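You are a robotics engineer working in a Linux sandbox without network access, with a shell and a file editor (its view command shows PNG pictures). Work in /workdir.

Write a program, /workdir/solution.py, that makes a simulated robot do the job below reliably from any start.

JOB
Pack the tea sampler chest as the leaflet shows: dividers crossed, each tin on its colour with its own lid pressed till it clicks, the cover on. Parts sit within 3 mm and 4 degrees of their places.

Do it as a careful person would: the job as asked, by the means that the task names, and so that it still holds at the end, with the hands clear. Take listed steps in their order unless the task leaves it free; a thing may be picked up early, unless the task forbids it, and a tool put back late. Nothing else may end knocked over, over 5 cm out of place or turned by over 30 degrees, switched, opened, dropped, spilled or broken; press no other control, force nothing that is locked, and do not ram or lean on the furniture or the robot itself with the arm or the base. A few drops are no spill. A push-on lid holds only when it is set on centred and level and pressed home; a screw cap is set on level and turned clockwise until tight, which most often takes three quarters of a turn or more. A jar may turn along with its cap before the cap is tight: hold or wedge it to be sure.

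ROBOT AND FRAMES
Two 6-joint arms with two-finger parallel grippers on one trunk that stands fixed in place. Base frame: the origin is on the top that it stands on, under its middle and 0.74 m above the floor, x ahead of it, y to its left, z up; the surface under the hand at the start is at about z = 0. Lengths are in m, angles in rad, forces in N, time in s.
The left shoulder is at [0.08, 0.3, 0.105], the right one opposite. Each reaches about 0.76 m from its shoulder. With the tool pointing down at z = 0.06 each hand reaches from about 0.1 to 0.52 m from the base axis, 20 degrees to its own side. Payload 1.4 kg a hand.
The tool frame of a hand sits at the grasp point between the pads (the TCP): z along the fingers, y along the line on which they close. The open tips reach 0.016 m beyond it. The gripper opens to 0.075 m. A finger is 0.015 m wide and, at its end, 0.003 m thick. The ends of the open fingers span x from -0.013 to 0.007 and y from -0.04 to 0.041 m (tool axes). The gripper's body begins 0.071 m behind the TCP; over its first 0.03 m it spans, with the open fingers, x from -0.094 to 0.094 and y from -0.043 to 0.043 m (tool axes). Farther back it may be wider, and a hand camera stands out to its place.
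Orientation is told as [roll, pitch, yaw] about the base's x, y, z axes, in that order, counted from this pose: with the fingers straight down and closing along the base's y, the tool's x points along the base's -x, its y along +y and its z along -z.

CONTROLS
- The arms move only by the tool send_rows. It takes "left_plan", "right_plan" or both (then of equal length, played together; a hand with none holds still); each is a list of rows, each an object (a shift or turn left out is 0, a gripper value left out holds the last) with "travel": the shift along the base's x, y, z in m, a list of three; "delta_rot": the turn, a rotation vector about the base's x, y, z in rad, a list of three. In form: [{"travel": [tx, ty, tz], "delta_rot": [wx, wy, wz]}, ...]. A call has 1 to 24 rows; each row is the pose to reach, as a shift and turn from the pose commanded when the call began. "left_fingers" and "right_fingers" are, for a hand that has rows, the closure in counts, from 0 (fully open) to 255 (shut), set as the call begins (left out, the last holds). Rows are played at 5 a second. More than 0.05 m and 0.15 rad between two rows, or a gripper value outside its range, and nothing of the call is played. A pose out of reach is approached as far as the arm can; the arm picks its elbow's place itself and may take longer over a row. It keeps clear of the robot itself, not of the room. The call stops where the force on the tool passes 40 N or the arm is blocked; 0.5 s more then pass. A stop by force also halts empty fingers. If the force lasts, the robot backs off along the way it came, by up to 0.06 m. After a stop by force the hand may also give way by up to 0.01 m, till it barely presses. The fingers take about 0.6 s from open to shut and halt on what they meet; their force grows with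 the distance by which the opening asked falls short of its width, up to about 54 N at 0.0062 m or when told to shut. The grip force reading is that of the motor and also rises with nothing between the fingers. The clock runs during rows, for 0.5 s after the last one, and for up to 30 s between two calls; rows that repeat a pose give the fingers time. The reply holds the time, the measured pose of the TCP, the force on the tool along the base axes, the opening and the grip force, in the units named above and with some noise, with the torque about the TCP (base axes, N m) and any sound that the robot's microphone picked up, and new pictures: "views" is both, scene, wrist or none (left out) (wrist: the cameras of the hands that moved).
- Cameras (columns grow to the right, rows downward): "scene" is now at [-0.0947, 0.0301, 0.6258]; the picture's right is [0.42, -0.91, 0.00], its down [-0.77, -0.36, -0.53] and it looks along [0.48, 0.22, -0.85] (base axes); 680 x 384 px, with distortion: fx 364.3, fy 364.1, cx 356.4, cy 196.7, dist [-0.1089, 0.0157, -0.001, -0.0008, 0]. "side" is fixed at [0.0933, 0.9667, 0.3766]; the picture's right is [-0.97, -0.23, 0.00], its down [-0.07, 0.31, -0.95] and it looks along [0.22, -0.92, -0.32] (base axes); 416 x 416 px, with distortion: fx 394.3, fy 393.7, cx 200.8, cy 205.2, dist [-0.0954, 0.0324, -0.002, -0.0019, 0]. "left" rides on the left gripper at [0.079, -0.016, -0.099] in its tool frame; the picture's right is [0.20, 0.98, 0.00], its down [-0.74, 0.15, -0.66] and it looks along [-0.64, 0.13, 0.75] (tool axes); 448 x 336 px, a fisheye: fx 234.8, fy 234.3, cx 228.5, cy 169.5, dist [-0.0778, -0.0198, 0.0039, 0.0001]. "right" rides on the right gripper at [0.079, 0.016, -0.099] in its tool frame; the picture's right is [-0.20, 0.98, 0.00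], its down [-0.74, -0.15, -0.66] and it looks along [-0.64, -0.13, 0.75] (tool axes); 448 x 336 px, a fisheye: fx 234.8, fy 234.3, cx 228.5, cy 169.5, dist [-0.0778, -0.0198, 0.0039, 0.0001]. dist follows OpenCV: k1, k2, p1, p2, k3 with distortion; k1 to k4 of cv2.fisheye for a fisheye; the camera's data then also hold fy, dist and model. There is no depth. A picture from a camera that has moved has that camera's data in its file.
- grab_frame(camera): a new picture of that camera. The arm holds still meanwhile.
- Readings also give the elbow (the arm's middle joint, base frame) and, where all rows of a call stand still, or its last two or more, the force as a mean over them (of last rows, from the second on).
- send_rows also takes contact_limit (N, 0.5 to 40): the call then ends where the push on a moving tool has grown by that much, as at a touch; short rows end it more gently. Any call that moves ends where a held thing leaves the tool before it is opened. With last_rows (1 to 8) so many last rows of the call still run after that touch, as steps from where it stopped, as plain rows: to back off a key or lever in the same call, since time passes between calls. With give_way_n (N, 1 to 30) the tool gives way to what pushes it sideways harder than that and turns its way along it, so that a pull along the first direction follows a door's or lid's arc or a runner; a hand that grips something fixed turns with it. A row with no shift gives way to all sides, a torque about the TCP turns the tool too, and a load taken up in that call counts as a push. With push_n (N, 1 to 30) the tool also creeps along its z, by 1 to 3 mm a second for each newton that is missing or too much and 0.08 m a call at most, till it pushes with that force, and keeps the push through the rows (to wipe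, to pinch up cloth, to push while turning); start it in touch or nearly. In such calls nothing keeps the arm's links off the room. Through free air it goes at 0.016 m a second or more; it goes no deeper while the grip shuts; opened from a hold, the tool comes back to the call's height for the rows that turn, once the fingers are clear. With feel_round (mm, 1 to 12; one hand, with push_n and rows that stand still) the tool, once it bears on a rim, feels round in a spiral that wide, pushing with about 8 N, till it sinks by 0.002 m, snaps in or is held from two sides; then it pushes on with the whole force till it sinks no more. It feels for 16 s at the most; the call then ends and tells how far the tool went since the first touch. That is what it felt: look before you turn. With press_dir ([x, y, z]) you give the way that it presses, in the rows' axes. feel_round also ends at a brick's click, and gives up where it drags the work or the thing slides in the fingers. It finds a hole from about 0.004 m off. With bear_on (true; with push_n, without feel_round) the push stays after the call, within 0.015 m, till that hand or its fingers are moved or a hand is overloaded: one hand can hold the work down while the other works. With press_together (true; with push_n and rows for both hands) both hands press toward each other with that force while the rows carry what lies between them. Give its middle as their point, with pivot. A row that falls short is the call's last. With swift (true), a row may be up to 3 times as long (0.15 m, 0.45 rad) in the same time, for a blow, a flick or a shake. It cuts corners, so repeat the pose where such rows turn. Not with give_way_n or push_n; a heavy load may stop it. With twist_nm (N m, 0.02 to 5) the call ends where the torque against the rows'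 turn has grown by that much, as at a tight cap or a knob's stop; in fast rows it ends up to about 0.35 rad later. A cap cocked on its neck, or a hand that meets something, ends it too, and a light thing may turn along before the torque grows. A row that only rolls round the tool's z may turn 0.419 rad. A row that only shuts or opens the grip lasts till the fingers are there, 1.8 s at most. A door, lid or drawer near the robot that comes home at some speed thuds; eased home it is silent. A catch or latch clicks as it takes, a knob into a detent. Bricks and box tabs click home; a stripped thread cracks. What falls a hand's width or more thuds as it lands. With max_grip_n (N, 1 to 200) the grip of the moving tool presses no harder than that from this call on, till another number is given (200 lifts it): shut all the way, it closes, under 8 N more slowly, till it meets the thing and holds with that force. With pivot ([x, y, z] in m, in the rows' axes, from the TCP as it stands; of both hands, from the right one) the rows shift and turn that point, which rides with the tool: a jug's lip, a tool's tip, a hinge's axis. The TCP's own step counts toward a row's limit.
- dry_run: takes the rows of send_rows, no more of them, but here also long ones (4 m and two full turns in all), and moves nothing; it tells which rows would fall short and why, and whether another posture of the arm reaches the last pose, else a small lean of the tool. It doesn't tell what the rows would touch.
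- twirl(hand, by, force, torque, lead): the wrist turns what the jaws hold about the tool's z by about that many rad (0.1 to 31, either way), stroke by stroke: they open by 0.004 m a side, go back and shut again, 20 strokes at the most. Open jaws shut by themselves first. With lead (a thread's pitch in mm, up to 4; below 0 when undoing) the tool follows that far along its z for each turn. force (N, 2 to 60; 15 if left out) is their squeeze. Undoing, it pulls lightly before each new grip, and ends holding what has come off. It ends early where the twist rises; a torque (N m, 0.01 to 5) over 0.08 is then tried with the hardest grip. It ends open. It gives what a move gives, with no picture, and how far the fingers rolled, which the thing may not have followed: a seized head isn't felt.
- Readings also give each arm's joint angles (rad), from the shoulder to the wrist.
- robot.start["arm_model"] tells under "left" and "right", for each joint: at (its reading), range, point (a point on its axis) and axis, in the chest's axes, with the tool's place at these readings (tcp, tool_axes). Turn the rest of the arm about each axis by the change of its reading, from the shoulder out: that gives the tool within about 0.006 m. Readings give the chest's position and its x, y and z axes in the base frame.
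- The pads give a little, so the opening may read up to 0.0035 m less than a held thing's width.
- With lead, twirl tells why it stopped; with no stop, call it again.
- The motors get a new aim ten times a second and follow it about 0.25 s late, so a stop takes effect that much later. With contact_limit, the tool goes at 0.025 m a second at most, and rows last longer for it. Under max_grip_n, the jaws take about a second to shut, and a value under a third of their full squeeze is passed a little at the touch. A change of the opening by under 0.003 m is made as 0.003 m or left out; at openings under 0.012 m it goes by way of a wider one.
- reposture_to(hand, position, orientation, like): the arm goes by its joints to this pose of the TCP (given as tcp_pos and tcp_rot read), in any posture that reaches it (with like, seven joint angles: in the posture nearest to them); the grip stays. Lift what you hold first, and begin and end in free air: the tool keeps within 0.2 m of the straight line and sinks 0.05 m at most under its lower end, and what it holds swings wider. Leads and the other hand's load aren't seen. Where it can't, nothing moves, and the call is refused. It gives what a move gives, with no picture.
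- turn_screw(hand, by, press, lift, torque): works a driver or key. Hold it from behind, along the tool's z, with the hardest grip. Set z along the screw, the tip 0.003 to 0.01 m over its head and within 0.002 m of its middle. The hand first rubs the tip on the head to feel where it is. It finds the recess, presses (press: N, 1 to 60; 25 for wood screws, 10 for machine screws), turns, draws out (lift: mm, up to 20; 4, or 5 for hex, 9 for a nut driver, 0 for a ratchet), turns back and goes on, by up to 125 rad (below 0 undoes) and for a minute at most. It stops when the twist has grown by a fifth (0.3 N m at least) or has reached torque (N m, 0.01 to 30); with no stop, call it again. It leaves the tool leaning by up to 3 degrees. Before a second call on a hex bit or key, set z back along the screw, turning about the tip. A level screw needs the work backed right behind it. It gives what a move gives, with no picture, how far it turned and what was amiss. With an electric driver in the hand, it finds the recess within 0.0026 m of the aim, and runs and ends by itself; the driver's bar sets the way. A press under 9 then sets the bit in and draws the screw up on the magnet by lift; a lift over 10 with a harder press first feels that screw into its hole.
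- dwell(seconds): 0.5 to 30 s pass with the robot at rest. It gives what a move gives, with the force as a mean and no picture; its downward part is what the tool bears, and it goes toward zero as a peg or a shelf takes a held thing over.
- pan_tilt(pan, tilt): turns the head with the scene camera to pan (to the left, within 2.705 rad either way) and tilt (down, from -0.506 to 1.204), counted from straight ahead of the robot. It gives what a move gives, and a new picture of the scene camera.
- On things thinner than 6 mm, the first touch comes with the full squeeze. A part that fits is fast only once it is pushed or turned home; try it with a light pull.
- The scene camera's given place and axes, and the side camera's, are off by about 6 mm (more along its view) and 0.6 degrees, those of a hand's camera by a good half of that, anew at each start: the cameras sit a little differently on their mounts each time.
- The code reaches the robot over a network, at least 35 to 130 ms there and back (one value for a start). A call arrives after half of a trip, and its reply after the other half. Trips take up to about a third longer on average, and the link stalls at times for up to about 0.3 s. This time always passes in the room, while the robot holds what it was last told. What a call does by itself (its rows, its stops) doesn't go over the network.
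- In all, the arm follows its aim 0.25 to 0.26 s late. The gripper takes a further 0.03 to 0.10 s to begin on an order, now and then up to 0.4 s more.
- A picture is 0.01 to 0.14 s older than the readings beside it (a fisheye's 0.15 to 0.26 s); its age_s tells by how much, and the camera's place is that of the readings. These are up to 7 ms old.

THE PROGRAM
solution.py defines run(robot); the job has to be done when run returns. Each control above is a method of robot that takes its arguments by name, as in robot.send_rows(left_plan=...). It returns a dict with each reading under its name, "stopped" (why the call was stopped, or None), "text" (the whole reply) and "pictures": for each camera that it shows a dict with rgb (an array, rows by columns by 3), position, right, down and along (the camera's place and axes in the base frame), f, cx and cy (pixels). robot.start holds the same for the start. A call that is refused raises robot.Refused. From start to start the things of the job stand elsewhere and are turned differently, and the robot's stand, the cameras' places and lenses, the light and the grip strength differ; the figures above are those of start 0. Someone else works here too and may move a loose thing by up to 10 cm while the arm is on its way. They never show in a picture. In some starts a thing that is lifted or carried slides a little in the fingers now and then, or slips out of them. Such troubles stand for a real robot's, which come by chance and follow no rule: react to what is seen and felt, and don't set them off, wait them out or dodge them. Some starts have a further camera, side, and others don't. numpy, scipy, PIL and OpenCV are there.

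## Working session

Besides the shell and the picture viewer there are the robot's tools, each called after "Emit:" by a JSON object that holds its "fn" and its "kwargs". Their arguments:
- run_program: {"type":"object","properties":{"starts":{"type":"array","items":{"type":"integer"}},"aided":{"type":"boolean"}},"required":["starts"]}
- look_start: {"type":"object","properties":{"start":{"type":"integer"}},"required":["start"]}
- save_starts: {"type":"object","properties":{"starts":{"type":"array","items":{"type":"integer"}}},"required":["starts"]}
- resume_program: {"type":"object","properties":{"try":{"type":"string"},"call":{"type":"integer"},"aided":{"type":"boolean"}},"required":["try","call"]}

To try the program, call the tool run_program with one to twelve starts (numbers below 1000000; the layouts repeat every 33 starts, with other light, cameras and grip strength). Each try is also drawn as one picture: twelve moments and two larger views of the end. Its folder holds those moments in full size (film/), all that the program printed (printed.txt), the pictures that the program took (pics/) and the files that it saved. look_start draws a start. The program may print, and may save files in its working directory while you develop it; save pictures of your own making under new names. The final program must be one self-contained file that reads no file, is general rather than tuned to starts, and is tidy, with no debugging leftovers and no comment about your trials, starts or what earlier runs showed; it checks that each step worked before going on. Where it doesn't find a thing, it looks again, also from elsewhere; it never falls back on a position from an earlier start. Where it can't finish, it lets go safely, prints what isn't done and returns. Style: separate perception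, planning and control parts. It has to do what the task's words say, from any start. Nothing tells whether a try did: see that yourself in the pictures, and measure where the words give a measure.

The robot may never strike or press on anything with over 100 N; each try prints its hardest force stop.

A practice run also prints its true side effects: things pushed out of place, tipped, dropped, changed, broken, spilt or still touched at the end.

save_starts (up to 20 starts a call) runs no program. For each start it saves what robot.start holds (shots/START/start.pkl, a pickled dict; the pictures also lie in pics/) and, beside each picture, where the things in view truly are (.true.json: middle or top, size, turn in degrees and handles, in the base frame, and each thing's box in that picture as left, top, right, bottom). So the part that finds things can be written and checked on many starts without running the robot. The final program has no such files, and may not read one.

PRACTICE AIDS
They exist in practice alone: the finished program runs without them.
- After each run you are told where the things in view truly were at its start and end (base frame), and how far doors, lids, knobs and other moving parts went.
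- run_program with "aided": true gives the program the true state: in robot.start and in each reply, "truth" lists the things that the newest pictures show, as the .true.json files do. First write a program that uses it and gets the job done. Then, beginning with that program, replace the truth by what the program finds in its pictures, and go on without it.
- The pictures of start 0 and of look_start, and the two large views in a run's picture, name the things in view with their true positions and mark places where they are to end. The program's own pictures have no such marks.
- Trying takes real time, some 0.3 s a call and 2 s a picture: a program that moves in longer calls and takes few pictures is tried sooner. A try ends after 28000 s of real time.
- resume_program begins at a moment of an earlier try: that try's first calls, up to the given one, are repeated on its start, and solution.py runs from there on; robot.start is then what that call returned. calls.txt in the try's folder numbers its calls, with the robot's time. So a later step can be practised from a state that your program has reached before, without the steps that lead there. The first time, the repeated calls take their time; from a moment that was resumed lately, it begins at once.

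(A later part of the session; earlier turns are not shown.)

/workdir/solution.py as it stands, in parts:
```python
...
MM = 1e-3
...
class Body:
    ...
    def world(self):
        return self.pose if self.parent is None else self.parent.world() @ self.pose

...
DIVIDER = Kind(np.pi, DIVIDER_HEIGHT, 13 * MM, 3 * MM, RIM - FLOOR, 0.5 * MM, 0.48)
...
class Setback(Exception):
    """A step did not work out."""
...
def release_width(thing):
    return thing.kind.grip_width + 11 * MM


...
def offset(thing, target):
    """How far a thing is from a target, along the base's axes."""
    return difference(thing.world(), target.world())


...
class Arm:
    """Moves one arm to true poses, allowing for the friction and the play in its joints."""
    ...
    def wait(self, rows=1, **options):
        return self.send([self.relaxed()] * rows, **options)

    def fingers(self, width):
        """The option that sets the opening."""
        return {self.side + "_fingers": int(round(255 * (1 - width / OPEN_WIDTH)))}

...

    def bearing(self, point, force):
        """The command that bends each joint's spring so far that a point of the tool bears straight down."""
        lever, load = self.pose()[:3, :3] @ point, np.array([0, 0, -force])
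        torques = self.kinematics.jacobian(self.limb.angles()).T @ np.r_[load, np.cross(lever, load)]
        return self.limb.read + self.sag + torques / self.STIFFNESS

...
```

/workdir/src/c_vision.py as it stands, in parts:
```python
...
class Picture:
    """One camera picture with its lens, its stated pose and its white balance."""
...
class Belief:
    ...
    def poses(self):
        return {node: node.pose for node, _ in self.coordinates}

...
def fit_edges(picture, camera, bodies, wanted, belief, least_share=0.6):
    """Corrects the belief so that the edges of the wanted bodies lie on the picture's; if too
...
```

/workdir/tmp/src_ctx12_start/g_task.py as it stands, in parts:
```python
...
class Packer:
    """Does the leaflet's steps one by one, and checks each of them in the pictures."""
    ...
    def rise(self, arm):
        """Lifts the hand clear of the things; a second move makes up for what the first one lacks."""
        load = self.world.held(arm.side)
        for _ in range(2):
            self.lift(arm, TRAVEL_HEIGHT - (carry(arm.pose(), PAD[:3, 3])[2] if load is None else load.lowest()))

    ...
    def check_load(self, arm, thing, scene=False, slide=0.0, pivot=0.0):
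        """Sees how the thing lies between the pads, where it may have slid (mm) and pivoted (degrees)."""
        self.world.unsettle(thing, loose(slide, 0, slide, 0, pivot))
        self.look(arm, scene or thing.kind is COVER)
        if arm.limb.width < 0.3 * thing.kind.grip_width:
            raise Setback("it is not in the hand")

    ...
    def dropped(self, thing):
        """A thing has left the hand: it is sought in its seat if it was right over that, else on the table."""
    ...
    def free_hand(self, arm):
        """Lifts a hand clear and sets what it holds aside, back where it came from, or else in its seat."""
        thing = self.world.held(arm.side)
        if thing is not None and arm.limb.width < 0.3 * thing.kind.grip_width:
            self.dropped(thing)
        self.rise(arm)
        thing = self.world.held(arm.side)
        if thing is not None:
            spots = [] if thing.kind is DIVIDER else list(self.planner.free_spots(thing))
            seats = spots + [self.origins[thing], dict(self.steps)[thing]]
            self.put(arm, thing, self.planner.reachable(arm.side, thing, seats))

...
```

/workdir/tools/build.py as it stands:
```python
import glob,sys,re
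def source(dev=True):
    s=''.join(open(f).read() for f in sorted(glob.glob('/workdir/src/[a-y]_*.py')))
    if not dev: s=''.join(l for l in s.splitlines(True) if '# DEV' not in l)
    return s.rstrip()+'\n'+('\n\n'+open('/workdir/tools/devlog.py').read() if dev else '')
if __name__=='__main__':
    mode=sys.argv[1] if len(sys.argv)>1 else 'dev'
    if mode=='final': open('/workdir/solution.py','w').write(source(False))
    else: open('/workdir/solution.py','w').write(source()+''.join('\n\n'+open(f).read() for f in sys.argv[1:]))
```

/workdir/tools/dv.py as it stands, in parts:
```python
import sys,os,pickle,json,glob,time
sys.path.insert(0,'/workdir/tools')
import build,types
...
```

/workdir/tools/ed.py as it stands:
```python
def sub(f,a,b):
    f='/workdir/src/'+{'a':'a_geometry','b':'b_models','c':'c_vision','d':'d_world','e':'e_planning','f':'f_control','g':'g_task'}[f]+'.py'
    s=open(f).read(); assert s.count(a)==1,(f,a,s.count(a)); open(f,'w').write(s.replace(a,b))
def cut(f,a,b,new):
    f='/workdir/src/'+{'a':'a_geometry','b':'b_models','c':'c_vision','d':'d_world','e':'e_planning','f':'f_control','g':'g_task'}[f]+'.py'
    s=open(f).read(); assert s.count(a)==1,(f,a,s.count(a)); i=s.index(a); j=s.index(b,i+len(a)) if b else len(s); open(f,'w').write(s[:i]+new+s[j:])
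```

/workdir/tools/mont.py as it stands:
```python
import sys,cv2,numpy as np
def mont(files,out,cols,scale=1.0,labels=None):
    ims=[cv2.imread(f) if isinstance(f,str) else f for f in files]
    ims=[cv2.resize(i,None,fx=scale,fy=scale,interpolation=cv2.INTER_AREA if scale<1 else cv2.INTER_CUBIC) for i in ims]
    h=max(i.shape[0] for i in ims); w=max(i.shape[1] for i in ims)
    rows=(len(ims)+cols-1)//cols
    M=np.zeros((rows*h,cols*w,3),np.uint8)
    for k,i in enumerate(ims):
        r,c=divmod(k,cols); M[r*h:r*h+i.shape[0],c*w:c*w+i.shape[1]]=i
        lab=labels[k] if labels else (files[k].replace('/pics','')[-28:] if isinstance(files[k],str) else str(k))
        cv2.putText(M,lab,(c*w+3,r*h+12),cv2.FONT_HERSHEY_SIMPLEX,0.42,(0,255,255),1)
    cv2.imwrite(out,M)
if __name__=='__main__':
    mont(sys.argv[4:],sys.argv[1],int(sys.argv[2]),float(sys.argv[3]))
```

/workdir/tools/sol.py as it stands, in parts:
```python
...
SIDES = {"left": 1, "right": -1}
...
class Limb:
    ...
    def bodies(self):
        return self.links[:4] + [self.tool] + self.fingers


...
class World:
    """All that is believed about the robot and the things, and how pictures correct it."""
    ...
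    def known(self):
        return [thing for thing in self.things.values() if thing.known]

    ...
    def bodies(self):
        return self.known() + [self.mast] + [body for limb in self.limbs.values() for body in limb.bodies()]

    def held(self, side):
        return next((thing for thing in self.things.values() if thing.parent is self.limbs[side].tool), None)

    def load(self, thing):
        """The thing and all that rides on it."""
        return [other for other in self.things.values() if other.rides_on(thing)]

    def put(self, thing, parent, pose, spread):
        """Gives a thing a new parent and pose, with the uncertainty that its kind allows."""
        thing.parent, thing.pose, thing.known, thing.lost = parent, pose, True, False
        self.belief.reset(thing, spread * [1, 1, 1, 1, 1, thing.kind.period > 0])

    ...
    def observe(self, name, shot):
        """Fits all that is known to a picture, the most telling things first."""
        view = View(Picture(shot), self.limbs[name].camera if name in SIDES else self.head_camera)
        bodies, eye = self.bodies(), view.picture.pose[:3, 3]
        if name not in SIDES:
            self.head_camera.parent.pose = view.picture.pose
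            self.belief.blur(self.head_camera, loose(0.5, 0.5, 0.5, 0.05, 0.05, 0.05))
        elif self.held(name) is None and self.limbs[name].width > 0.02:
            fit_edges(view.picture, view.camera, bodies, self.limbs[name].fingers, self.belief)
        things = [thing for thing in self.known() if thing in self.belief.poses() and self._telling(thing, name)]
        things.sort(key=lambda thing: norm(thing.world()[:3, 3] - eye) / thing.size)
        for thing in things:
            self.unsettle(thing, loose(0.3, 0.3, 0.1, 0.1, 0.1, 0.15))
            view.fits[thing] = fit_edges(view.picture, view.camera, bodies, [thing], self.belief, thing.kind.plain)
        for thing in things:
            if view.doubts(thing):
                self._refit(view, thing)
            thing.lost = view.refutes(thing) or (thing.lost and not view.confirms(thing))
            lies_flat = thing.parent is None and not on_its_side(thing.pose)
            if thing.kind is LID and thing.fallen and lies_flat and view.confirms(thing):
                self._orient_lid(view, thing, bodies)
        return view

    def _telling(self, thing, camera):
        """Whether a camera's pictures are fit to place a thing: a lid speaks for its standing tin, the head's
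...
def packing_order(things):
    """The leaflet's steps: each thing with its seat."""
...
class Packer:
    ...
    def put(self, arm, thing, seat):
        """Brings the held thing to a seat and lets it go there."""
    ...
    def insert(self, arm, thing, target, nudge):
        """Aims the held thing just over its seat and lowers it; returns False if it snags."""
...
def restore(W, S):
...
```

View /workdir/runs/056_start134/film.png

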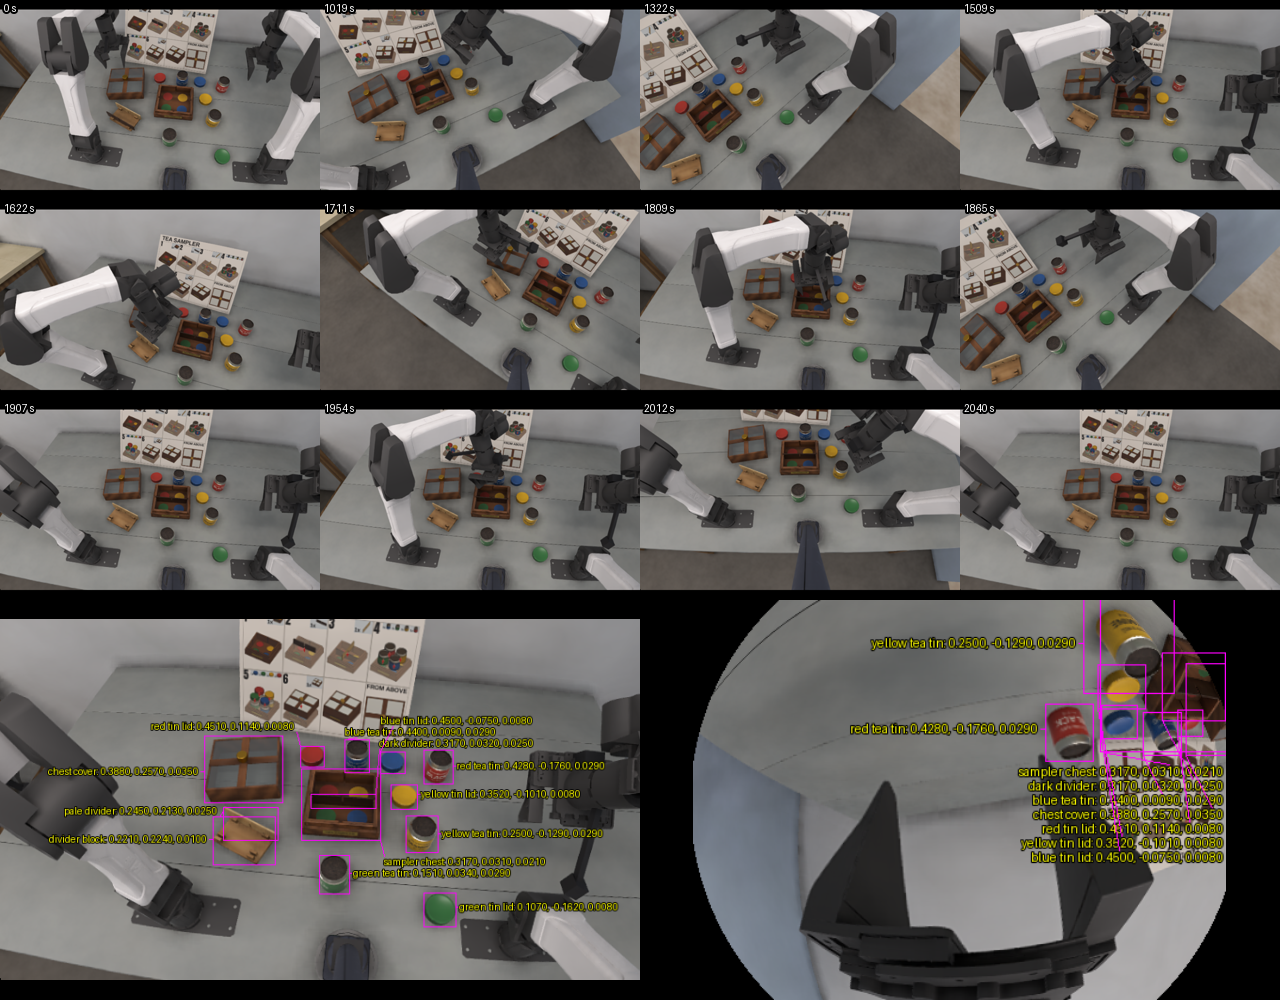

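```bash
cd /workdir && cp tmp/final_v2.py solution.py; grep -H "left the tool" runs/*/printed.txt | sed -E 's#runs/([0-9]+_start[0-9]+)/printed.txt:#\1 #; s/: stopped in row/ row/; s/: the held.*//' | awk '{print}' | column -c 200; echo; for d in runs/*/; do [ -f $d/notes.txt ] && grep -B2 -H "TEXT stopped.*left the tool" $d/notes.txt | grep -v "TEXT\|^--" | tail -n +1 | cut -c6-150; done | tail -70
```

```text
019_start3//notes.txt-[208/75]     home 2 [0.6 1.4 0.3]
019_start3//notes.txt-[208/75]   grip miss [ 0.6  1.3  0.3  0.2 -0.1  0.1]
019_start7//notes.txt-[211/75]     home 0 [-1.  -0.6 -0.3]
019_start7//notes.txt-[211/75]   grip miss [-0.9 -0.5 -0.3 -0.2  0.  -0.4]
020_start12//notes.txt-[193/71]     home 0 [-0.8  1.1 -0.7]
020_start12//notes.txt-[193/71]   grip miss [-0.9  1.1 -0.7 -0.1 -0.4 -0. ]
023_start44//notes.txt-[140/49]       look right gt=104/124 che=67/70 yl=30/37 gl=89/95 rl=84/87
023_start44//notes.txt-[140/49]       truth gt [ 0.1 -2.4  0.6] yaw 0 tilt 1/1
025_start46//notes.txt-[162/59]     home 0 [ 0.   0.4 -0.7]
025_start46//notes.txt-[162/59]   grip miss [ 0.   0.4 -0.7  0.   0.   0.2]
026_start40//notes.txt-[171/61]     home 0 [ 0.4 -1.2  2. ]
026_start40//notes.txt-[171/61]   grip miss [ 0.3 -1.1  1.9 -0.  -0.5 -0.3]
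026_start40//notes.txt-[346/116]     home 1 [-0.4  0.6  1.7]
026_start40//notes.txt-[346/116]   grip miss [-0.4  0.5  1.7  0.4 -0.1 -0.2]
026_start46//notes.txt-[14/6]     home 0 [-0.3  0.6  0.2]
026_start46//notes.txt-[14/6]   grip miss [-0.4  0.5  0.2  0.3 -0.4 -0.3]
026_start74//notes.txt-[106/38]     home 0 [-0.5  0.5 -1.4]
026_start74//notes.txt-[106/38]   grip miss [-0.5  0.5 -1.4 -0.2 -0.  -0. ]
027_start62//notes.txt-[383/128]     home 0 [ 0.  -0.2 -0.8]
027_start62//notes.txt-[383/128]   grip miss [ 0.  -0.2 -0.8  0.2 -0.   0.1]
027_start62//notes.txt-[398/133]     home 0 [ 0.2  0.  -0.2]
027_start62//notes.txt-[398/133]   grip miss [ 0.2  0.  -0.2  0.1  0.1  0. ]
034_start46//notes.txt-[11/5]     home 0 [ 0.4  0.4 -0.7]
034_start46//notes.txt-[11/5]   grip miss [ 0.5  0.4 -0.7  0.2  0.5 -0.2]
035_start68//notes.txt-[97/37]     home 0 [ 1.1  0.1 -0.8]
035_start68//notes.txt-[97/37]   grip miss [ 1.1  0.1 -0.8  0.1 -0.2 -0.1]
035_start78//notes.txt-[168/59]     home 0 [-0.8 -0.7 -2.6]
035_start78//notes.txt-[168/59]   grip miss [-0.7 -0.6 -2.6 -0.3  0.2  0.1]
039_start82//notes.txt-[203/76]     home 0 [ 0.2 -0.7 -4. ]
039_start82//notes.txt-[203/76]   grip miss [ 0.3 -0.6 -3.9 -0.4  0.3 -0.1]
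039_start82//notes.txt-[413/140]     home 2 [ 0.4 -0.8  1.1]
039_start82//notes.txt-[413/140]   grip miss [ 0.3 -0.8  1.1 -0.1 -0.4  0.4]
039_start83//notes.txt-[397/128]     home 1 [ 0.5 -0.7  0.1]
039_start83//notes.txt-[397/128]   grip miss [ 0.5 -0.7  0.1  0.3 -0.  -0.1]
039_start87//notes.txt-[102/38]     home 0 [ 0.8 -0.2  0.8]
039_start87//notes.txt-[102/38]   grip miss [ 0.7 -0.3  0.8  0.1 -0.4  0.1]
039_start87//notes.txt-[152/54]     home 0 [-0.2 -0.5  0.6]
039_start87//notes.txt-[152/54]   grip miss [-0.3 -0.4  0.6  0.1 -0.3 -0.4]
041_start107//notes.txt-[170/64]     home 0 [ 0.3 -0.6  0.9]
041_start107//notes.txt-[170/64]   grip miss [ 0.2 -0.6  0.8  0.1 -0.2 -0.1]
041_start110//notes.txt-[97/37]     home 0 [-0.2  0.  -0.2]
041_start110//notes.txt-[97/37]   grip miss [-0.3  0.1 -0.2 -0.3 -0.3 -0.1]
041_start110//notes.txt-[446/140]     home 0 [ 0.2  0.6 -0.5]
041_start110//notes.txt-[446/140]   grip miss [ 0.1  0.5 -0.5  0.2 -0.2  0. ]
053_start20//notes.txt-[313/100]     home 0 [-0.6 -0.1  0. ]
053_start20//notes.txt-[313/100]   grip miss [-0.6 -0.1  0.   0.  -0.2 -0. ]
053_start5//notes.txt-[449/171]     home 0 [-0.9  0.2 -0.6]
053_start5//notes.txt-[449/171]   grip miss [-0.9  0.3 -0.7 -0.3  0.1  0.1]
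053_start9//notes.txt-[306/96]     home 2 [-0.3  0.8 -0. ]
053_start9//notes.txt-[306/96]   grip miss [-0.2  0.8 -0.   0.1  0.2  0. ]
054_start16//notes.txt-[81/30]     home 0 [-0.3 -0.4 -0.5]
054_start16//notes.txt-[81/30]   grip miss [-0.3 -0.3 -0.5 -0.2  0.1 -0.1]
054_start20//notes.txt-[643/223]       truth bl [ 1.8 -0.6  0.6] yaw 0 tilt 179/179
054_start5//notes.txt-[250/86]       look right che=276/326 cov!140/266 yl=64/75 blo=106/128 bt=83/95 gt=74/89 yt=48/57 rl=39/47
054_start5//notes.txt-[250/86]       truth yl [-0.6 -1.6  0.5] yaw 0 tilt 179/0
056_start134//notes.txt-[36/13]   aim [ 0.6 -0.  36. ] [ 0.6  0.1 35.9  0.   0.1 -0.2]
056_start134//notes.txt-[37/13]   lower 26 [-0.1 -0.6 25.9 -0.1  0.2 -0.2]bash: column: command not found
```

```bash
cd /workdir && grep -n "class Belief" -A75 src/a_geometry.py; grep -n "class Fit" -A125 src/c_vision.py | head -150; cat tools/devlog.py; ls tools
```

```text
242:class Fit:
243-    """How many edge points of a body were expected in a picture, and how many were found;
244-    faint edges count for less."""
245-    expected: float = 0.0
246-    found: float = 0.0
247-    accepted: bool = False
248-
249-    @property
250-    def share(self):
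251-        return self.found / max(self.expected, 1)
252-
253-
254-def best_guess(slopes, score):
255-    """A coarse search, over the likely errors, for the best match of all edge points."""
256-    generator = np.random.default_rng(0)
257-    chosen = generator.permutation(len(score))[:350]
258-    axes = np.linalg.svd(slopes[chosen], full_matrices=False)[2][:6]
259-    slopes, score = slopes[chosen] @ axes.T, score[chosen]
260-    size, middle = len(axes), score.shape[1] // 2
261-    mean, spread = np.zeros(size), 1.3 * np.eye(size)
262-    for blur in (7, 5, 4, 3, 2.5, 2):
263-        soft = gaussian_filter1d(maximum_filter1d(score, 3, axis=1), blur, axis=1, mode="constant") * blur
264-        soft = np.pad(np.minimum(soft, 1.2), ((0, 0), (1, 1)))
265-        steps = mean + generator.standard_normal((700, size)) @ spread.T
266-        steps[0], steps[1] = 0, mean
267-        index = np.clip(np.rint(2 * steps @ slopes.T).astype(int) + middle + 1, 0, soft.shape[1] - 1)
268-        merit = soft[np.arange(len(soft)), index].mean(1) - 0.004 * (steps ** 2).sum(1)
269-        elite = steps[np.argsort(-merit)[:40]]
270-        mean = elite[:15].mean(0)
271-        spread = np.linalg.cholesky(np.atleast_2d(np.cov(elite.T)) + 1e-5 * np.eye(size))
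272-    return mean @ axes
273-
274-
275-def fit_edges(picture, camera, bodies, wanted, belief, least_share=0.6):
276-    """Corrects the belief so that the edges of the wanted bodies lie on the picture's; if too
277-    few of them are found there, everything stays as it was."""
278-    origins, root = belief.poses(), np.linalg.cholesky(belief.covariance)
279-    state, fit = np.zeros(len(root)), Fit()
280-    for stage in range(3):
281-        outline = Outline(picture, camera, bodies, wanted)
282-        count = len(outline.points)
283-        if count < 20:
284-            belief.move(origins, 0 * state)
285-            return Fit()
286-        slopes = outline.jacobian(belief.coordinates) @ root
287-        reach = (int(np.clip(3.5 * norm(slopes).mean() + 2, 4, 30)), 4, 3)[stage]
288-        offsets, score = outline.search(reach)
289-        step = np.r_[best_guess(slopes, score) if reach > 4 else 0 * state, 0]
290-        # One more unknown: blur lets the bright side of each edge bleed into the dark one.
291-        slopes, state, rows = np.c_[slopes, 0.35 * outline.bleed], np.r_[state, 0], np.arange(count)
292-        for width in (2.5, 2.0, 1.5, 1.2, 1.0) if stage < 2 else (1.5, 1.0, 0.8, 0.7, 0.7):
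293-            misses = offsets - (slopes @ step)[:, None]
294-            merit = score / (1 + (misses / width) ** 2) ** 2
295-            best = merit.argmax(1)
296-            weight, miss = merit[rows, best] * min(1.5, 200 / count), misses[rows, best]
297-            information = slopes.T @ (slopes * weight[:, None]) + np.eye(len(state))
298-            step = step + np.linalg.solve(information, slopes.T @ (weight * miss) - state - step)
299-        state = (state + step)[:-1]
300-        belief.move(origins, root @ state)
301-    matched = (score[rows, best] > 0.15) & (np.abs(miss) < 1.0)
302-    fit.expected, fit.found = outline.plainness.sum(), outline.plainness[matched].sum()
303-    fit.accepted = fit.share >= least_share and norm(state) < 6
304-    fit.debug, fit.strain = (outline, matched, miss, weight), norm(state)  # DEV
305-    if fit.accepted:
306-        belief.covariance = root @ np.linalg.inv(information)[:-1, :-1] @ root.T
307-    else:
308-        belief.move(origins, 0 * state)
309-    return fit
310-
311-
312-class TableMap:
313-    """A picture laid flat on the table top, in which things are sought by their colours."""
314-
315-    CELL, CORNER, SHAPE = 3 * MM, np.array([-0.15, -0.81]), (480, 540)
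316-
317-    def __init__(self, picture, camera):
318-        self.camera = camera.world()
319-        self.rays = self._rays(np.indices(self.SHAPE).transpose(1, 2, 0))
320-        pixels = picture.project(self.rays)
321-        self.seen = picture.shows(pixels) & (self.rays[..., 2] > 0.1)
322-        self.tones = picture.tones(picture.sample(pixels))
323-        self.layers = {}
324-
325-    def _rays(self, cells):
326-        spots = cells * self.CELL + self.CORNER
327-        return unit(carry(inverse(self.camera), np.concatenate([spots, 0 * spots[..., :1]], -1)))
328-
329-    def _layer(self, material, width=1):
330-        if (material, width) not in self.layers:
331-            layer = (likeness(self.tones, material) * self.seen).astype(np.float32)
332-            self.layers[material, width] = cv2.blur(layer, (width, width))
333-        return self.layers[material, width]
334-
335-    def _seeds(self, thing, known, count):
336-        """Cells where much of the thing's main colour lies that no known body accounts for."""
337-        evidence = self._layer(MATERIAL_INDEX[thing.solids[0].material])
338-        cells = evidence > 0.2
339-        cells[cells] = cast_rays(known, self.camera, self.rays[cells])[2] < 0
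340-        width = int(1.2 * thing.size / self.CELL)
341-        evidence = cv2.blur(evidence * cells, (width, width))
342-        seeds = []
343-        while len(seeds) < count and evidence.max() > 0.012:
344-            seeds.append(np.array(np.unravel_index(evidence.argmax(), self.SHAPE)))
345-            cv2.circle(evidence, seeds[-1][::-1].tolist(), int(0.9 * width), 0, -1)
346-        return seeds
347-
348-    def _match(self, thing, parts, seed, posture, period):
349-        """The score and pose of the best match of the thing's colours near a seed."""
350-        generator = np.random.default_rng(0)
351-        stride = max(1, int(thing.size / 16 / self.CELL))
352-        eye, shrink = self.camera[:3, 3], 1 - thing.middle[2] / self.camera[2, 3]
353-        centre = eye[:2] + (seed * self.CELL + self.CORNER - eye[:2]) * shrink
354-        half = int((thing.size + norm(centre - eye[:2]) / eye[2] * thing.middle[2]) / shrink / self.CELL / stride) + 2
355-        cells = seed + (np.indices((2 * half + 1,) * 2).reshape(2, -1).T - half) * stride
356-        rays, slides = self._rays(cells), (np.indices((25, 25)).reshape(2, -1).T - 12) * stride
357-        best = 0.0, None
358-        for yaw in np.arange(0, period + 1e-3, 10 * DEG):
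359-            thing.pose = upright(*centre, 0, yaw) @ posture
360-            depth, material = cast_rays(parts, self.camera, rays)[:2]
361-            shown = (material != TABLE) & (material != HIDDEN)
362-            if shown.sum() <= 4 * (material == HIDDEN).sum():
363-                continue
364-            near = cv2.dilate(shown.reshape(2 * half + 1, -1).astype(np.uint8), np.ones((5, 5), np.uint8)).ravel() > 0
365-            gain = np.where(shown, eye[2] / -(rays @ self.camera[2, :3] * depth), 1 / shrink)
366-            score, total = 0, 0
367-            for index in np.unique(material[shown]):
import pickle, time, traceback
np.set_printoptions(precision=1, suppress=True, linewidth=170)
LOG = {'looks': [], 'calls': [], 'lines': []}
def say(*a):
    s = ' '.join(str(x) for x in a); LOG['lines'].append('[%d/%d] ' % (len(LOG['calls']), len(LOG['looks'])) + s)
def nodes_of(W):
    N = dict(W.things); N['hc'] = W.head_camera; N['head'] = W.head_camera.parent
    for h, l in W.limbs.items():
        for i in range(6): N[f'{h}z{i}'] = l.zeros[i]; N[f'{h}l{i}'] = l.links[i]
        N[h + 'foot'] = l.foot; N[h + 'tool'] = l.tool; N[h + 'seat'] = l.camera.parent; N[h + 'f0'], N[h + 'f1'] = l.fingers
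    return N
def snapshot(W):
    N = nodes_of(W); name = {id(v): k for k, v in N.items()}
    return dict(nodes={k: (v.pose.copy(), name.get(id(v.parent)), {a: b for a, b in vars(v).items() if isinstance(b, (bool, int))}) for k, v in N.items()},
                co=[(name[id(n)], int(a)) for n, a in W.belief.coordinates], cov=W.belief.covariance.copy(),
                limbs={h: (l.read, l.slack, l.width, l.command) for h, l in W.limbs.items()})
def restore(W, S):
    N = nodes_of(W)
    for k, (p, par, flags) in S['nodes'].items():
        N[k].pose = p; N[k].parent = N[par] if par else None; vars(N[k]).update(flags)
    for t in W.things.values():
        if t.clicked and t.parent is not None: p = t.pose; W.click(t); t.pose = p
    W.belief.coordinates = [(N[n], a) for n, a in S['co']]; W.belief.covariance = S['cov']
    for h, l in W.limbs.items(): l.read, l.slack, l.width, l.command = (S["limbs"][h] + (S["limbs"][h][0],))[:4]
    return W
class Recorder:
    def __init__(s, robot): s.robot = robot; s.start = robot.start; s.Refused = robot.Refused; LOG['start'] = robot.start
    def __getattr__(s, name):
        def call(**kw):
            r = getattr(s.robot, name)(**kw); LOG['calls'].append((name, kw, r))
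            extra = [l for l in r['text'].split('\n') if l and not l.startswith(('left_', 'right_', 'chest ', 'head pan', 't:', 'truth', 'stops so far')) and 'joints allow' not in l]
            if extra and name != 'dry_run': say('      TEXT', ' | '.join(extra)[:400])
            return r
        return call
def short(n): return ''.join(w[0] for w in n.split()) if ' ' in n else n[:3]
TN = {'sampler chest': 'chest', 'chest cover': 'cover', 'divider block': 'block'}
def true_name(n): return TN.get(n, n.replace(' tea tin', ' tin').replace(' tin lid', ' lid'))
def compare(W, name):
    r = LOG['calls'][-1][2] if LOG['calls'] else LOG['start']
    T = {true_name(t['name']): t for t in r.get('truth', [])} if isinstance(r.get('truth'), list) else {true_name(t['name']): t for t in (r.get('truth') or {}).get('things', [])}
    if not T or name == 'scene' and len(r['pictures']) > 1: return
    LOG.setdefault('T', {}).update(T)
    def err(n):
        t = W.things[n]; mid = {DIVIDER: .0165, TIN: .029, LID: .0075, COVER: .0345, CHEST: .021, BLOCK: .01}[t.kind]
        return (carry(t.world(), [0, 0, mid]) - LOG['T'][n]['centre']) / MM
    if 'chest' not in LOG['T'] or not W.things['chest'].known: return
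    out = []
    for n in T:
        t = W.things.get(n)
        if t is None or not t.known or t.kind is LEAFLET: continue
        e = err(n) - err('chest') * (n != 'chest')
        if t.parent in [l.tool for l in W.limbs.values()] or norm(e) > 9 or T[n].get('tilt', 0) > 2:
            out.append('%s %s yaw %.0f tilt %.0f/%s' % (short(n), e, wrap(yaw_of(t.world()) - T[n]['yaw'] * DEG, t.kind.period) / DEG if t.kind.period else 0, lean_of(t.world()) / DEG, T[n].get('tilt')))
    if out: say('      truth', ' | '.join(out))
def hook():
    plain = World.observe
    def observe(W, name, shot, *a, **k):
        before = snapshot(W); v = plain(W, name, shot, *a, **k)
        LOG['looks'].append((name, shot, before, len(LOG['calls']), snapshot(W)))
        say('      look', name, ' '.join('%s%s%d/%d' % (short(t.name), '=' if f.accepted else '!', f.found, f.expected) for t, f in v.fits.items() if f.expected))
        compare(W, name)
        return v
    World.observe = observe
    return plain
_run = run
def run(robot):
    plain = hook(); t0 = time.process_time()
    try: _run(Recorder(robot))
    except Exception: say(traceback.format_exc()); print(traceback.format_exc()[-600:])
    World.observe = plain; verdict(robot)
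    open('notes.txt', 'w').write('\n'.join(LOG['lines']) + '\n'); pickle.dump(LOG, open('log.pkl', 'wb'))
    print('calls', len(LOG['calls']), 'looks', len(LOG['looks']), 'cpu %.0f' % (time.process_time() - t0), 't', LOG['calls'][-1][2].get('t'))
def verdict(robot):
    r = robot.grab_frame(camera='scene'); tr = r.get('truth'); tr = tr if isinstance(tr, list) else (tr or {}).get('things', [])
    T = {true_name(t['name']): t for t in tr}
    if 'chest' not in T: return
    C = upright(*T['chest']['centre'][:2], 0, T['chest']['yaw'] * DEG); out = []
    for c in COLOURS:
        t = T.get(c + ' lid') or T.get(c + ' tin')
        if t: out.append('%s %.1f' % (c[0], norm(carry(inverse(C), t['centre'])[:2] / MM - SPOTS[c])))
    print('tins off', *out)
build.py
chk.py
devlog.py
dv.py
ed.py
exlib.py
flip.py
flip2.py
geom.py
look.py
mk.sh
mont.py
pair.py
reput.py
resume.py
set134.py
slip.py
sol.py
support.py
tab.py
vis.py
zoom.py
```

```bash
cd /workdir && grep -H "left the tool" runs/*/printed.txt | sed -E 's#runs/([0-9]+_start[0-9]+)/printed.txt:#\1 #; s/: stopped in row/ row/; s/: the held.*//; s/ hand\)/)/' | paste - - - ; grep -rn "class Belief" -A62 src/ | cut -d- -f3- | cut -c1-130; cat tools/slip.py
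```

```text
019_start3 The red lid row 6 (right)	019_start7 The red lid row 9 (left)	020_start12 The red lid row 6 (right)
023_start44 The green tin row 8 (right)	025_start40 The green tin row 7 (right)	025_start46 The blue tin row 8 (right)
026_start40 The blue tin row 10 (right)	026_start40 The blue tin row 6 (left)	026_start46 The dark divider row 9 (left)
026_start74 The yellow tin row 10 (left)	026_start74 The yellow tin row 15 (left)	027_start62 The cover row 8 (left)
027_start62 The cover row 5 (left)	034_start46 The blue tin row 5 (right)	035_start68 The yellow tin row 6 (right)
035_start73 The blue tin row 11 (right)	035_start78 The blue tin row 8 (right)	039_start82 The blue tin row 5 (right)
039_start82 The cover row 10 (left)	039_start83 The cover row 6 (left)	039_start87 The yellow tin row 6 (right)
039_start87 The green tin row 9 (right)	040_start100 The yellow tin row 10 (right)	040_start93 The yellow tin row 5 (left)
041_start107 The blue tin row 5 (right)	041_start110 The yellow tin row 5 (left)	041_start110 The cover row 6 (left)
045_start118 The red tin row 6 (left)	046_start131 The red tin row 9 (left)	046_start134 The green lid row 8 (right)
046_start137 The red tin row 8 (left)	053_start20 The green lid row 10 (left)	053_start5 The yellow lid row 6 (left)
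053_start9 The red lid row 7 (right)	054_start16 The red tin row 10 (right)	054_start20 The blue lid row 1 (left)
054_start5 pretend yellow lid row 22 (right)	055_start139 The green tin row 7 (right)	055_start141 The yellow tin row 9 (right)
055_start141 The yellow tin row 8 (right)	055_start145 The green tin row 5 (left)	055_start146 The green tin row 7 (left)
055_start148 The yellow tin row 10 (right)	055_start148 The red lid row 5 (right)	055_start148 The red lid row 16 (right)
056_start134 The dark divider row 5 (right)	056_start148 The yellow tin row 10 (right)	
src/c_vision.py:202:class Belief:
    """One joint Gaussian over the errors of all poses that are not exactly known."""

    def __init__(self):
        self.coordinates = []
        self.covariance = np.zeros((0, 0))

    def reset(self, node, spread=np.zeros(6)):
        """Forgets what was known of the node's pose and gives it a new uncertainty."""
        keep = [index for index, (owner, _) in enumerate(self.coordinates) if owner is not node]
        axes = np.flatnonzero(spread)
        self.coordinates = [self.coordinates[index] for index in keep] + [(node, axis) for axis in axes]
        self.covariance = block_diag(self.covariance[np.ix_(keep, keep)], np.diag(spread[axes] ** 2))

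    def blur(self, node, spread, frame=np.eye(4)):
        """Adds uncertainty along and about the axes of a frame that rides on the node."""
        axes, lever = frame[:3, :3], np.cross(frame[:3, 3], frame[:3, :3].T).T
        twists = np.block([[axes, lever], [0 * axes, axes]]) * spread
        growth = np.array([twists[axis] * (owner is node) for owner, axis in self.coordinates])
        self.covariance = self.covariance + growth @ growth.T

    def tie(self, followers, leaders, slopes):
        """Makes the errors of some nodes follow those of others."""
        rows, columns = ([owner in nodes for owner, _ in self.coordinates] for nodes in (followers, leaders))
        mixing = np.eye(len(self.coordinates))
        mixing[np.ix_(rows, columns)] = slopes
        self.covariance = mixing @ self.covariance @ mixing.T

    def poses(self):
        return {node: node.pose for node, _ in self.coordinates}

    def move(self, origins, errors):
        twists = {node: np.zeros(6) for node in origins}
        for (node, axis), error in zip(self.coordinates, errors):
            twists[node][axis] = error
        for node, twist in twists.items():
            node.pose = origins[node] @ from_twist(twist)


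@dataclass
class Fit:
    """How many edge points of a body were expected in a picture, and how many were found;
    faint edges count for less."""
    expected: float = 0.0
    found: float = 0.0
    accepted: bool = False

    @property
    def share(self):
        return self.found / max(self.expected, 1)


def best_guess(slopes, score):
    """A coarse search, over the likely errors, for the best match of all edge points."""
    generator = np.random.default_rng(0)
    chosen = generator.permutation(len(score))[:350]
    axes = np.linalg.svd(slopes[chosen], full_matrices=False)[2][:6]
    slopes, score = slopes[chosen] @ axes.T, score[chosen]
    size, middle = len(axes), score.shape[1] // 2
    mean, spread = np.zeros(size), 1.3 * np.eye(size)
    for blur in (7, 5, 4, 3, 2.5, 2):
        soft = gaussian_filter1d(maximum_filter1d(score, 3, axis=1), blur, axis=1, mode="constant") * blur
        soft = np.pad(np.minimum(soft, 1.2), ((0, 0), (1, 1)))
def _run(robot):
    import glob
    run, call, name, side = SLIP
    L = pickle.load(open(glob.glob('/workdir/runs/%s*' % run)[0] + '/log.pkl', 'rb'))
    P = Packer(robot); restore(P.world, [l for l in L['looks'] if l[3] <= call][-1][4]); P.world.follow(robot.start)
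    P.world.limbs[side].command = P.world.limbs[side].read
    t = P.world.things[name]; t.attach(None); P.world.lose(t)
    P.recover(); P.see = (lambda see: lambda reply, cams: see(reply, cams) if reply is not robot.start else None)(P.see)
    P.steps = P.steps[:[s[0] for s in P.steps].index(t) + 1]
    P.run()
```

```bash
cd /workdir && cat > tmp/e14.py <<'EOF'
import sys; sys.path.insert(0,'/workdir/tools')
from ed import *
sub('d','''        things = [thing for thing in self.known() if thing in self.belief.poses() and self._telling(thing, name)]
''','''        unsure = [thing for thing in self.known() if thing.lost or thing in self.belief.poses()]
        things = [thing for thing in unsure if self._telling(thing, name)]
''')
EOF
python3 tmp/e14.py
cat > tmp/h10.py <<'EOF'
import sys; sys.path.insert(0,'/workdir/tools')
from dv import *
rng=np.random.default_rng(0); res={}
for pat in sys.argv[1:]:
  for d in sorted(glob.glob('/workdir/runs/'+pat)):
    if not os.path.exists(d+'/log.pkl'): continue
    L=pickle.load(open(d+'/log.pkl','rb')); W=World(L['start']); seats=dict(packing_order(W.things)); out={}
    for i,(name,shot,b,call,a) in enumerate(L['looks'][:45]):
        if call==0: continue
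        for sh in ('dark','pale'):
            restore(W,a); t=W.things[sh+' divider']; ch=W.things['chest']
            if not ch.known or any(W.held(s) for s in SIDES): continue
            there=t.parent is ch or ('056_start134' in d and sh=='dark' and i>12)
            if sh=='pale' and W.things['dark divider'].parent is not ch: continue
            W.put(t,ch,seats[t].pose,np.zeros(6)); cam=W.limbs[name].camera if name in SIDES else W.head_camera
            f=fit_edges(Picture(shot),cam,W.bodies(),[t],W.belief,t.kind.plain)
            if f.expected:
                k=(sh,there,name=='scene'); res.setdefault(k,[]).append((f.share,f.expected,f.accepted)); out.setdefault((sh[0],there),[]).append('%s%d/%d'%(name[0],f.found,f.expected))
    print(d[-12:]); [print('   ',k,' '.join(v[:12])) for k,v in sorted(out.items())]
for k,v in sorted(res.items()):
    v=np.array(v); print(k,len(v),'accepted %.2f'%v[:,2].mean(),np.percentile(v[:,0],[0,10,50,90,100]))
EOF
ls runs/*/log.pkl | cut -d/ -f2 | tr '\n' ' ' | tail -c 600; echo; timeout 560 python3 tmp/h10.py '056_*' '054_*' '053_start1*' 2>&1 | tail -80
```

```text
_start96 040_start97 040_start98 040_start99 041_start102 041_start103 041_start104 041_start105 041_start106 041_start107 041_start108 041_start109 041_start110 041_start111 041_start112 041_start113 042_start218 042_start251 042_start284 042_start317 042_start350 042_start383 043_start284 044_start284 047_start134 048_start134 049_start134 050_start1 050_start12 050_start5 050_start9 051_start0 052_start0 053_start1 053_start12 053_start20 053_start27 053_start5 053_start9 054_start14 054_start16 054_start20 054_start22 054_start27 054_start3 054_start30 054_start5 056_start134 056_start148 
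056_start134
    ('d', False) s4/91
    ('d', True) s65/90 r19/34 s66/91 r31/45 s63/91 s64/91 s66/92 r11/17 s57/91 l28/35 s57/90 s62/90
    ('p', False) s0/47 r0/26 s0/44 r1/75 s0/45 s0/44 s0/47 r0/67 s0/18 l0/89 s0/47
056_start148
    ('d', False) s0/29 r0/33 s0/28 r0/48 s0/50 s0/29
    ('d', True) r14/22 s17/29 l30/43 s16/28 r20/32 r12/29 r6/14 r1/5
    ('p', False) r0/34 s6/94
    ('p', True) l34/36 s64/94 r52/52 r49/75 r32/53 r33/47
/054_start14
    ('d', False) s5/89 s4/89
    ('d', True) l10/29 s69/89 l34/44 s16/30 l17/28
    ('p', False) l2/51 s17/65
    ('p', True) l24/32 l38/49
/054_start16
    ('d', False) s0/29
    ('d', True) r10/17 s13/29 l29/42 s16/28 s11/28 r7/16 s15/28 r15/29
    ('p', False) r0/34 s8/94
    ('p', True) l32/33 s86/94 s86/94 r18/33 s85/94 r52/52
/054_start20
    ('d', False) s24/68 r12/40 s21/66 s21/68 s22/68
    ('d', True) l3/13 s42/68
    ('p', False) l0/38 s0/84
/054_start22
    ('d', False) s28/78 s28/78
    ('d', True) l20/30 s36/78 l12/39 s44/77 r35/49 s46/78
    ('p', False) l2/52 s30/81
    ('p', True) l28/31 s64/82 r31/33 s49/61
/054_start27
    ('d', False) s14/44 s13/44 l1/34 s13/44 l0/26 l0/12 l1/6
    ('d', True) l10/30 s12/44 l20/30 l6/15 l5/15 l22/42 s10/47 l27/48 s12/36
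    ('p', False) l7/44 s10/89 l0/30 l0/24 l0/14
    ('p', True) l28/28 s68/89 l37/38 s53/79
s/054_start3
    ('d', False) s5/92 r0/51 r1/16
    ('d', True) r14/22 s38/47 r9/10 r6/8 r30/37 s28/37 r18/35 r8/14 r7/12 r41/49 s69/92 r31/51
    ('p', False) r0/45
    ('p', True) r27/27 r20/22 r15/17 r14/28 r36/40 r26/29
/054_start30
    ('d', False) s7/90 s7/90 l0/39 l0/23 l0/16
    ('d', True) l14/28 s71/90 l16/16 l10/13 l6/11 l36/42 s68/90 r29/46 r17/38 s68/91 r23/43 s76/98
    ('p', False) l2/50 s0/31 l0/18 l0/17 l0/17
    ('p', True) l17/24 s29/32 r15/28 r7/25 r6/12 r34/45 s29/35 r19/30 s26/31
s/054_start5
    ('d', False) s7/90 s8/90 l1/23 l1/29 l0/12
    ('d', True) l17/31 s64/90 l29/38 s40/74 l13/14 l11/12 l25/37 s67/91 l20/34
    ('p', False) l0/45 s0/30 l0/18 l0/10 l0/9
    ('p', True) l27/32 s22/30 l27/29 s22/30 l27/29
s/053_start1
    ('d', False) s0/92 s0/92
    ('d', True) l13/27 s72/92 l7/16 l36/44 s54/82 l30/55 l18/37 l15/22 l37/47 s66/93 r40/59 r40/54
    ('p', False) l1/53 s0/48 l0/25
    ('p', True) l34/34 s21/48 l31/37 l26/35 l21/36 l31/34 s27/55 r59/60 r52/56 r49/55 r24/34 s4/13
/053_start12
    ('d', False) s23/83 s22/83
    ('d', True) l14/26 s35/83 l20/44 s27/83 r13/22 s18/52
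    ('p', False) l0/47 s0/53
    ('p', True) l35/39 s29/54 r22/23 s36/64
('dark', False, False) 15 accepted 0.00 [0.   0.   0.02 0.16 0.31]
('dark', False, True) 26 accepted 0.00 [0.   0.   0.08 0.34 0.36]
('dark', True, False) 73 accepted 0.79 [0.17 0.41 0.64 0.85 0.96]
('dark', True, True) 48 accepted 0.81 [0.21 0.38 0.65 0.77 0.82]
('pale', False, False) 25 accepted 0.00 [0.   0.   0.   0.04 0.16]
('pale', False, True) 17 accepted 0.00 [0.   0.   0.   0.18 0.37]
('pale', True, False) 40 accepted 0.97 [0.31 0.56 0.89 0.99 1.  ]
('pale', True, True) 18 accepted 0.89 [0.31 0.47 0.76 0.91 0.92]
```

```bash
cd /workdir && cat > tmp/h11.py <<'EOF'
import pickle,glob,os
for d in sorted(glob.glob('/workdir/runs/0[345]*')):
    if not os.path.exists(d+'/log.pkl') or 'left the tool' not in open(d+'/printed.txt').read(): continue
    C=pickle.load(open(d+'/log.pkl','rb'))['calls']
    for i,(n,kw,r) in enumerate(C):
        if 'left the tool' in str(r.get('stopped')):
            s='left' if 'left_plan' in kw else 'right'
            nxt=[c[2] for c in C[i-1:i+6] if s+'_width' in c[2]][:5]
            print(d[14:],i,'z %.3f'%r[s+'_tcp_pos'][2],' '.join('%.1f/%.0fN'%(1e3*x[s+'_width'],x[s+'_grasp_force']) for x in nxt), r.get('heard'))
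EOF
python3 tmp/h11.py; grep -c "it is not in the hand" runs/*/printed.txt | grep -v ":0" | tr '\n' ' '; echo; grep -A14 "TEXT stopped" runs/056_start148/notes.txt | cut -c1-170
```

```text
034_start46 12 z 0.083 53.2/60N 0.0/44N 0.0/44N 74.9/0N 74.9/0N None
035_start68 98 z 0.116 52.8/53N 0.0/41N 74.9/0N 74.9/0N 74.9/0N None
035_start73 185 z 0.137 0.0/35N 75.1/0N 75.1/0N 75.1/0N thud
035_start78 169 z 0.141 52.1/55N 0.0/42N 75.0/0N 75.0/0N 75.0/0N None
039_start82 204 z 0.098 52.6/51N 0.0/39N 75.0/0N 75.0/0N 75.0/0N None
039_start82 414 z 0.154 22.9/51N 0.0/37N 0.0/37N 0.0/36N 0.0/36N None
039_start83 398 z 0.127 22.8/58N 0.0/43N 0.0/44N 0.0/43N 0.0/43N None
039_start87 103 z 0.112 52.9/54N 0.0/42N 74.8/0N 74.8/0N 74.8/0N None
039_start87 153 z 0.147 52.9/54N 0.0/42N 75.0/0N 75.0/0N 75.0/0N None
040_start100 120 z 0.128 52.9/52N 0.0/26N 75.0/0N 75.0/0N 75.0/0N thud
040_start93 112 z 0.144 0.0/40N 0.0/40N 0.0/40N 0.0/40N thud
041_start107 171 z 0.102 52.7/58N 0.0/43N 75.0/0N 75.0/0N 75.0/0N None
041_start110 98 z 0.101 52.5/54N 0.0/41N 0.0/41N 0.0/41N 0.0/41N None
041_start110 447 z 0.131 22.7/54N 0.0/27N 0.0/27N 0.0/27N 0.0/27N None
053_start20 314 z 0.098 53.8/55N 0.0/42N 0.0/42N 0.0/42N 0.0/43N None
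053_start5 450 z 0.085 53.6/56N 0.0/43N 0.0/43N 0.0/43N 0.0/43N None
053_start9 307 z 0.079 54.1/60N 0.0/46N 0.0/46N 74.9/0N 74.9/0N None
054_start16 82 z 0.135 53.0/51N 7.7/0N 74.6/0N 74.6/0N 74.6/0N None
054_start20 645 z 0.120 45.0/0N 0.0/43N 0.0/42N 0.0/42N 0.0/42N None
054_start5 251 z 0.120 0.0/43N 74.8/0N 74.8/0N None
056_start134 37 z 0.059 2.0/53N 0.0/41N 0.0/40N 74.7/0N 74.7/0N None
056_start148 118 z 0.138 52.9/51N 42.8/0N 0.0/39N 0.0/39N 74.5/0N thud
runs/055_start148/printed.txt:1 runs/056_start148/printed.txt:1 
```

```bash
cd /workdir && cat > tmp/e15.py <<'EOF'
import sys; sys.path.insert(0,'/workdir/tools')
from ed import *
sub('g','''        thing = self.world.held(arm.side)
        if thing is not None and arm.limb.width < 0.3 * thing.kind.grip_width:
            self.dropped(thing)
        self.rise(arm)
''','''        thing = self.world.held(arm.side)
        if thing is not None:
            # Fingers that have lost their load take a moment to meet.
            arm.wait(2)
            if arm.is_empty(thing):
                self.dropped(thing)
        self.rise(arm)
''')
sub('g','''        if arm.limb.width < 0.3 * thing.kind.grip_width:
            raise Setback("it is not in the hand")''','''        if arm.is_empty(thing):
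            raise Setback("it is not in the hand")''')
sub('f','''    def bearing(self''','''    def has_lost(self, thing):
        return self.limb.width < 0.3 * thing.kind.grip_width

    def bearing(self''')
s=open('/workdir/src/g_task.py').read().replace('arm.is_empty(','arm.has_lost('); open('/workdir/src/g_task.py','w').write(s)
EOF
python3 tmp/e15.py
cat > tools/slip2.py <<'EOF'
_insert, _line, DROP = Packer.insert, Arm.line, {'done': set(), 'armed': None}
def insert(P, arm, thing, target, nudge):
    deep = int(abs(P.robot.start['left_tcp_pos'][0]) * 1e4) % 2 == 0 or thing.kind is DIVIDER
    if thing.name not in DROP['done'] and thing.name not in ('green tin', 'blue tin', 'green lid', 'yellow lid'):
        DROP['armed'] = [P, thing, int(deep if thing.name not in ('yellow tin', 'blue lid') else not deep)]
    try: return _insert(P, arm, thing, target, nudge)
    finally: DROP['armed'] = None
def line(arm, goal, step=0.02, **o):
    a = DROP['armed']
    if a and step == 4 * MM:
        if a[2] == 0:
            P, thing, _ = a; DROP['done'].add(thing.name); DROP['armed'] = None
            h = offset(thing, dict(P.steps)[thing])[2] / MM
            arm.wait(3, **arm.fingers(release_width(thing))); P.dropped(thing)
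            raise Setback('injected drop from %.0f mm' % h)
        a[2] -= 1
    return _line(arm, goal, step, **o)
Packer.insert, Arm.line = insert, line
EOF
python3 tools/build.py tools/slip2.py && python3 -m py_compile solution.py
```

```text
(no output)
```

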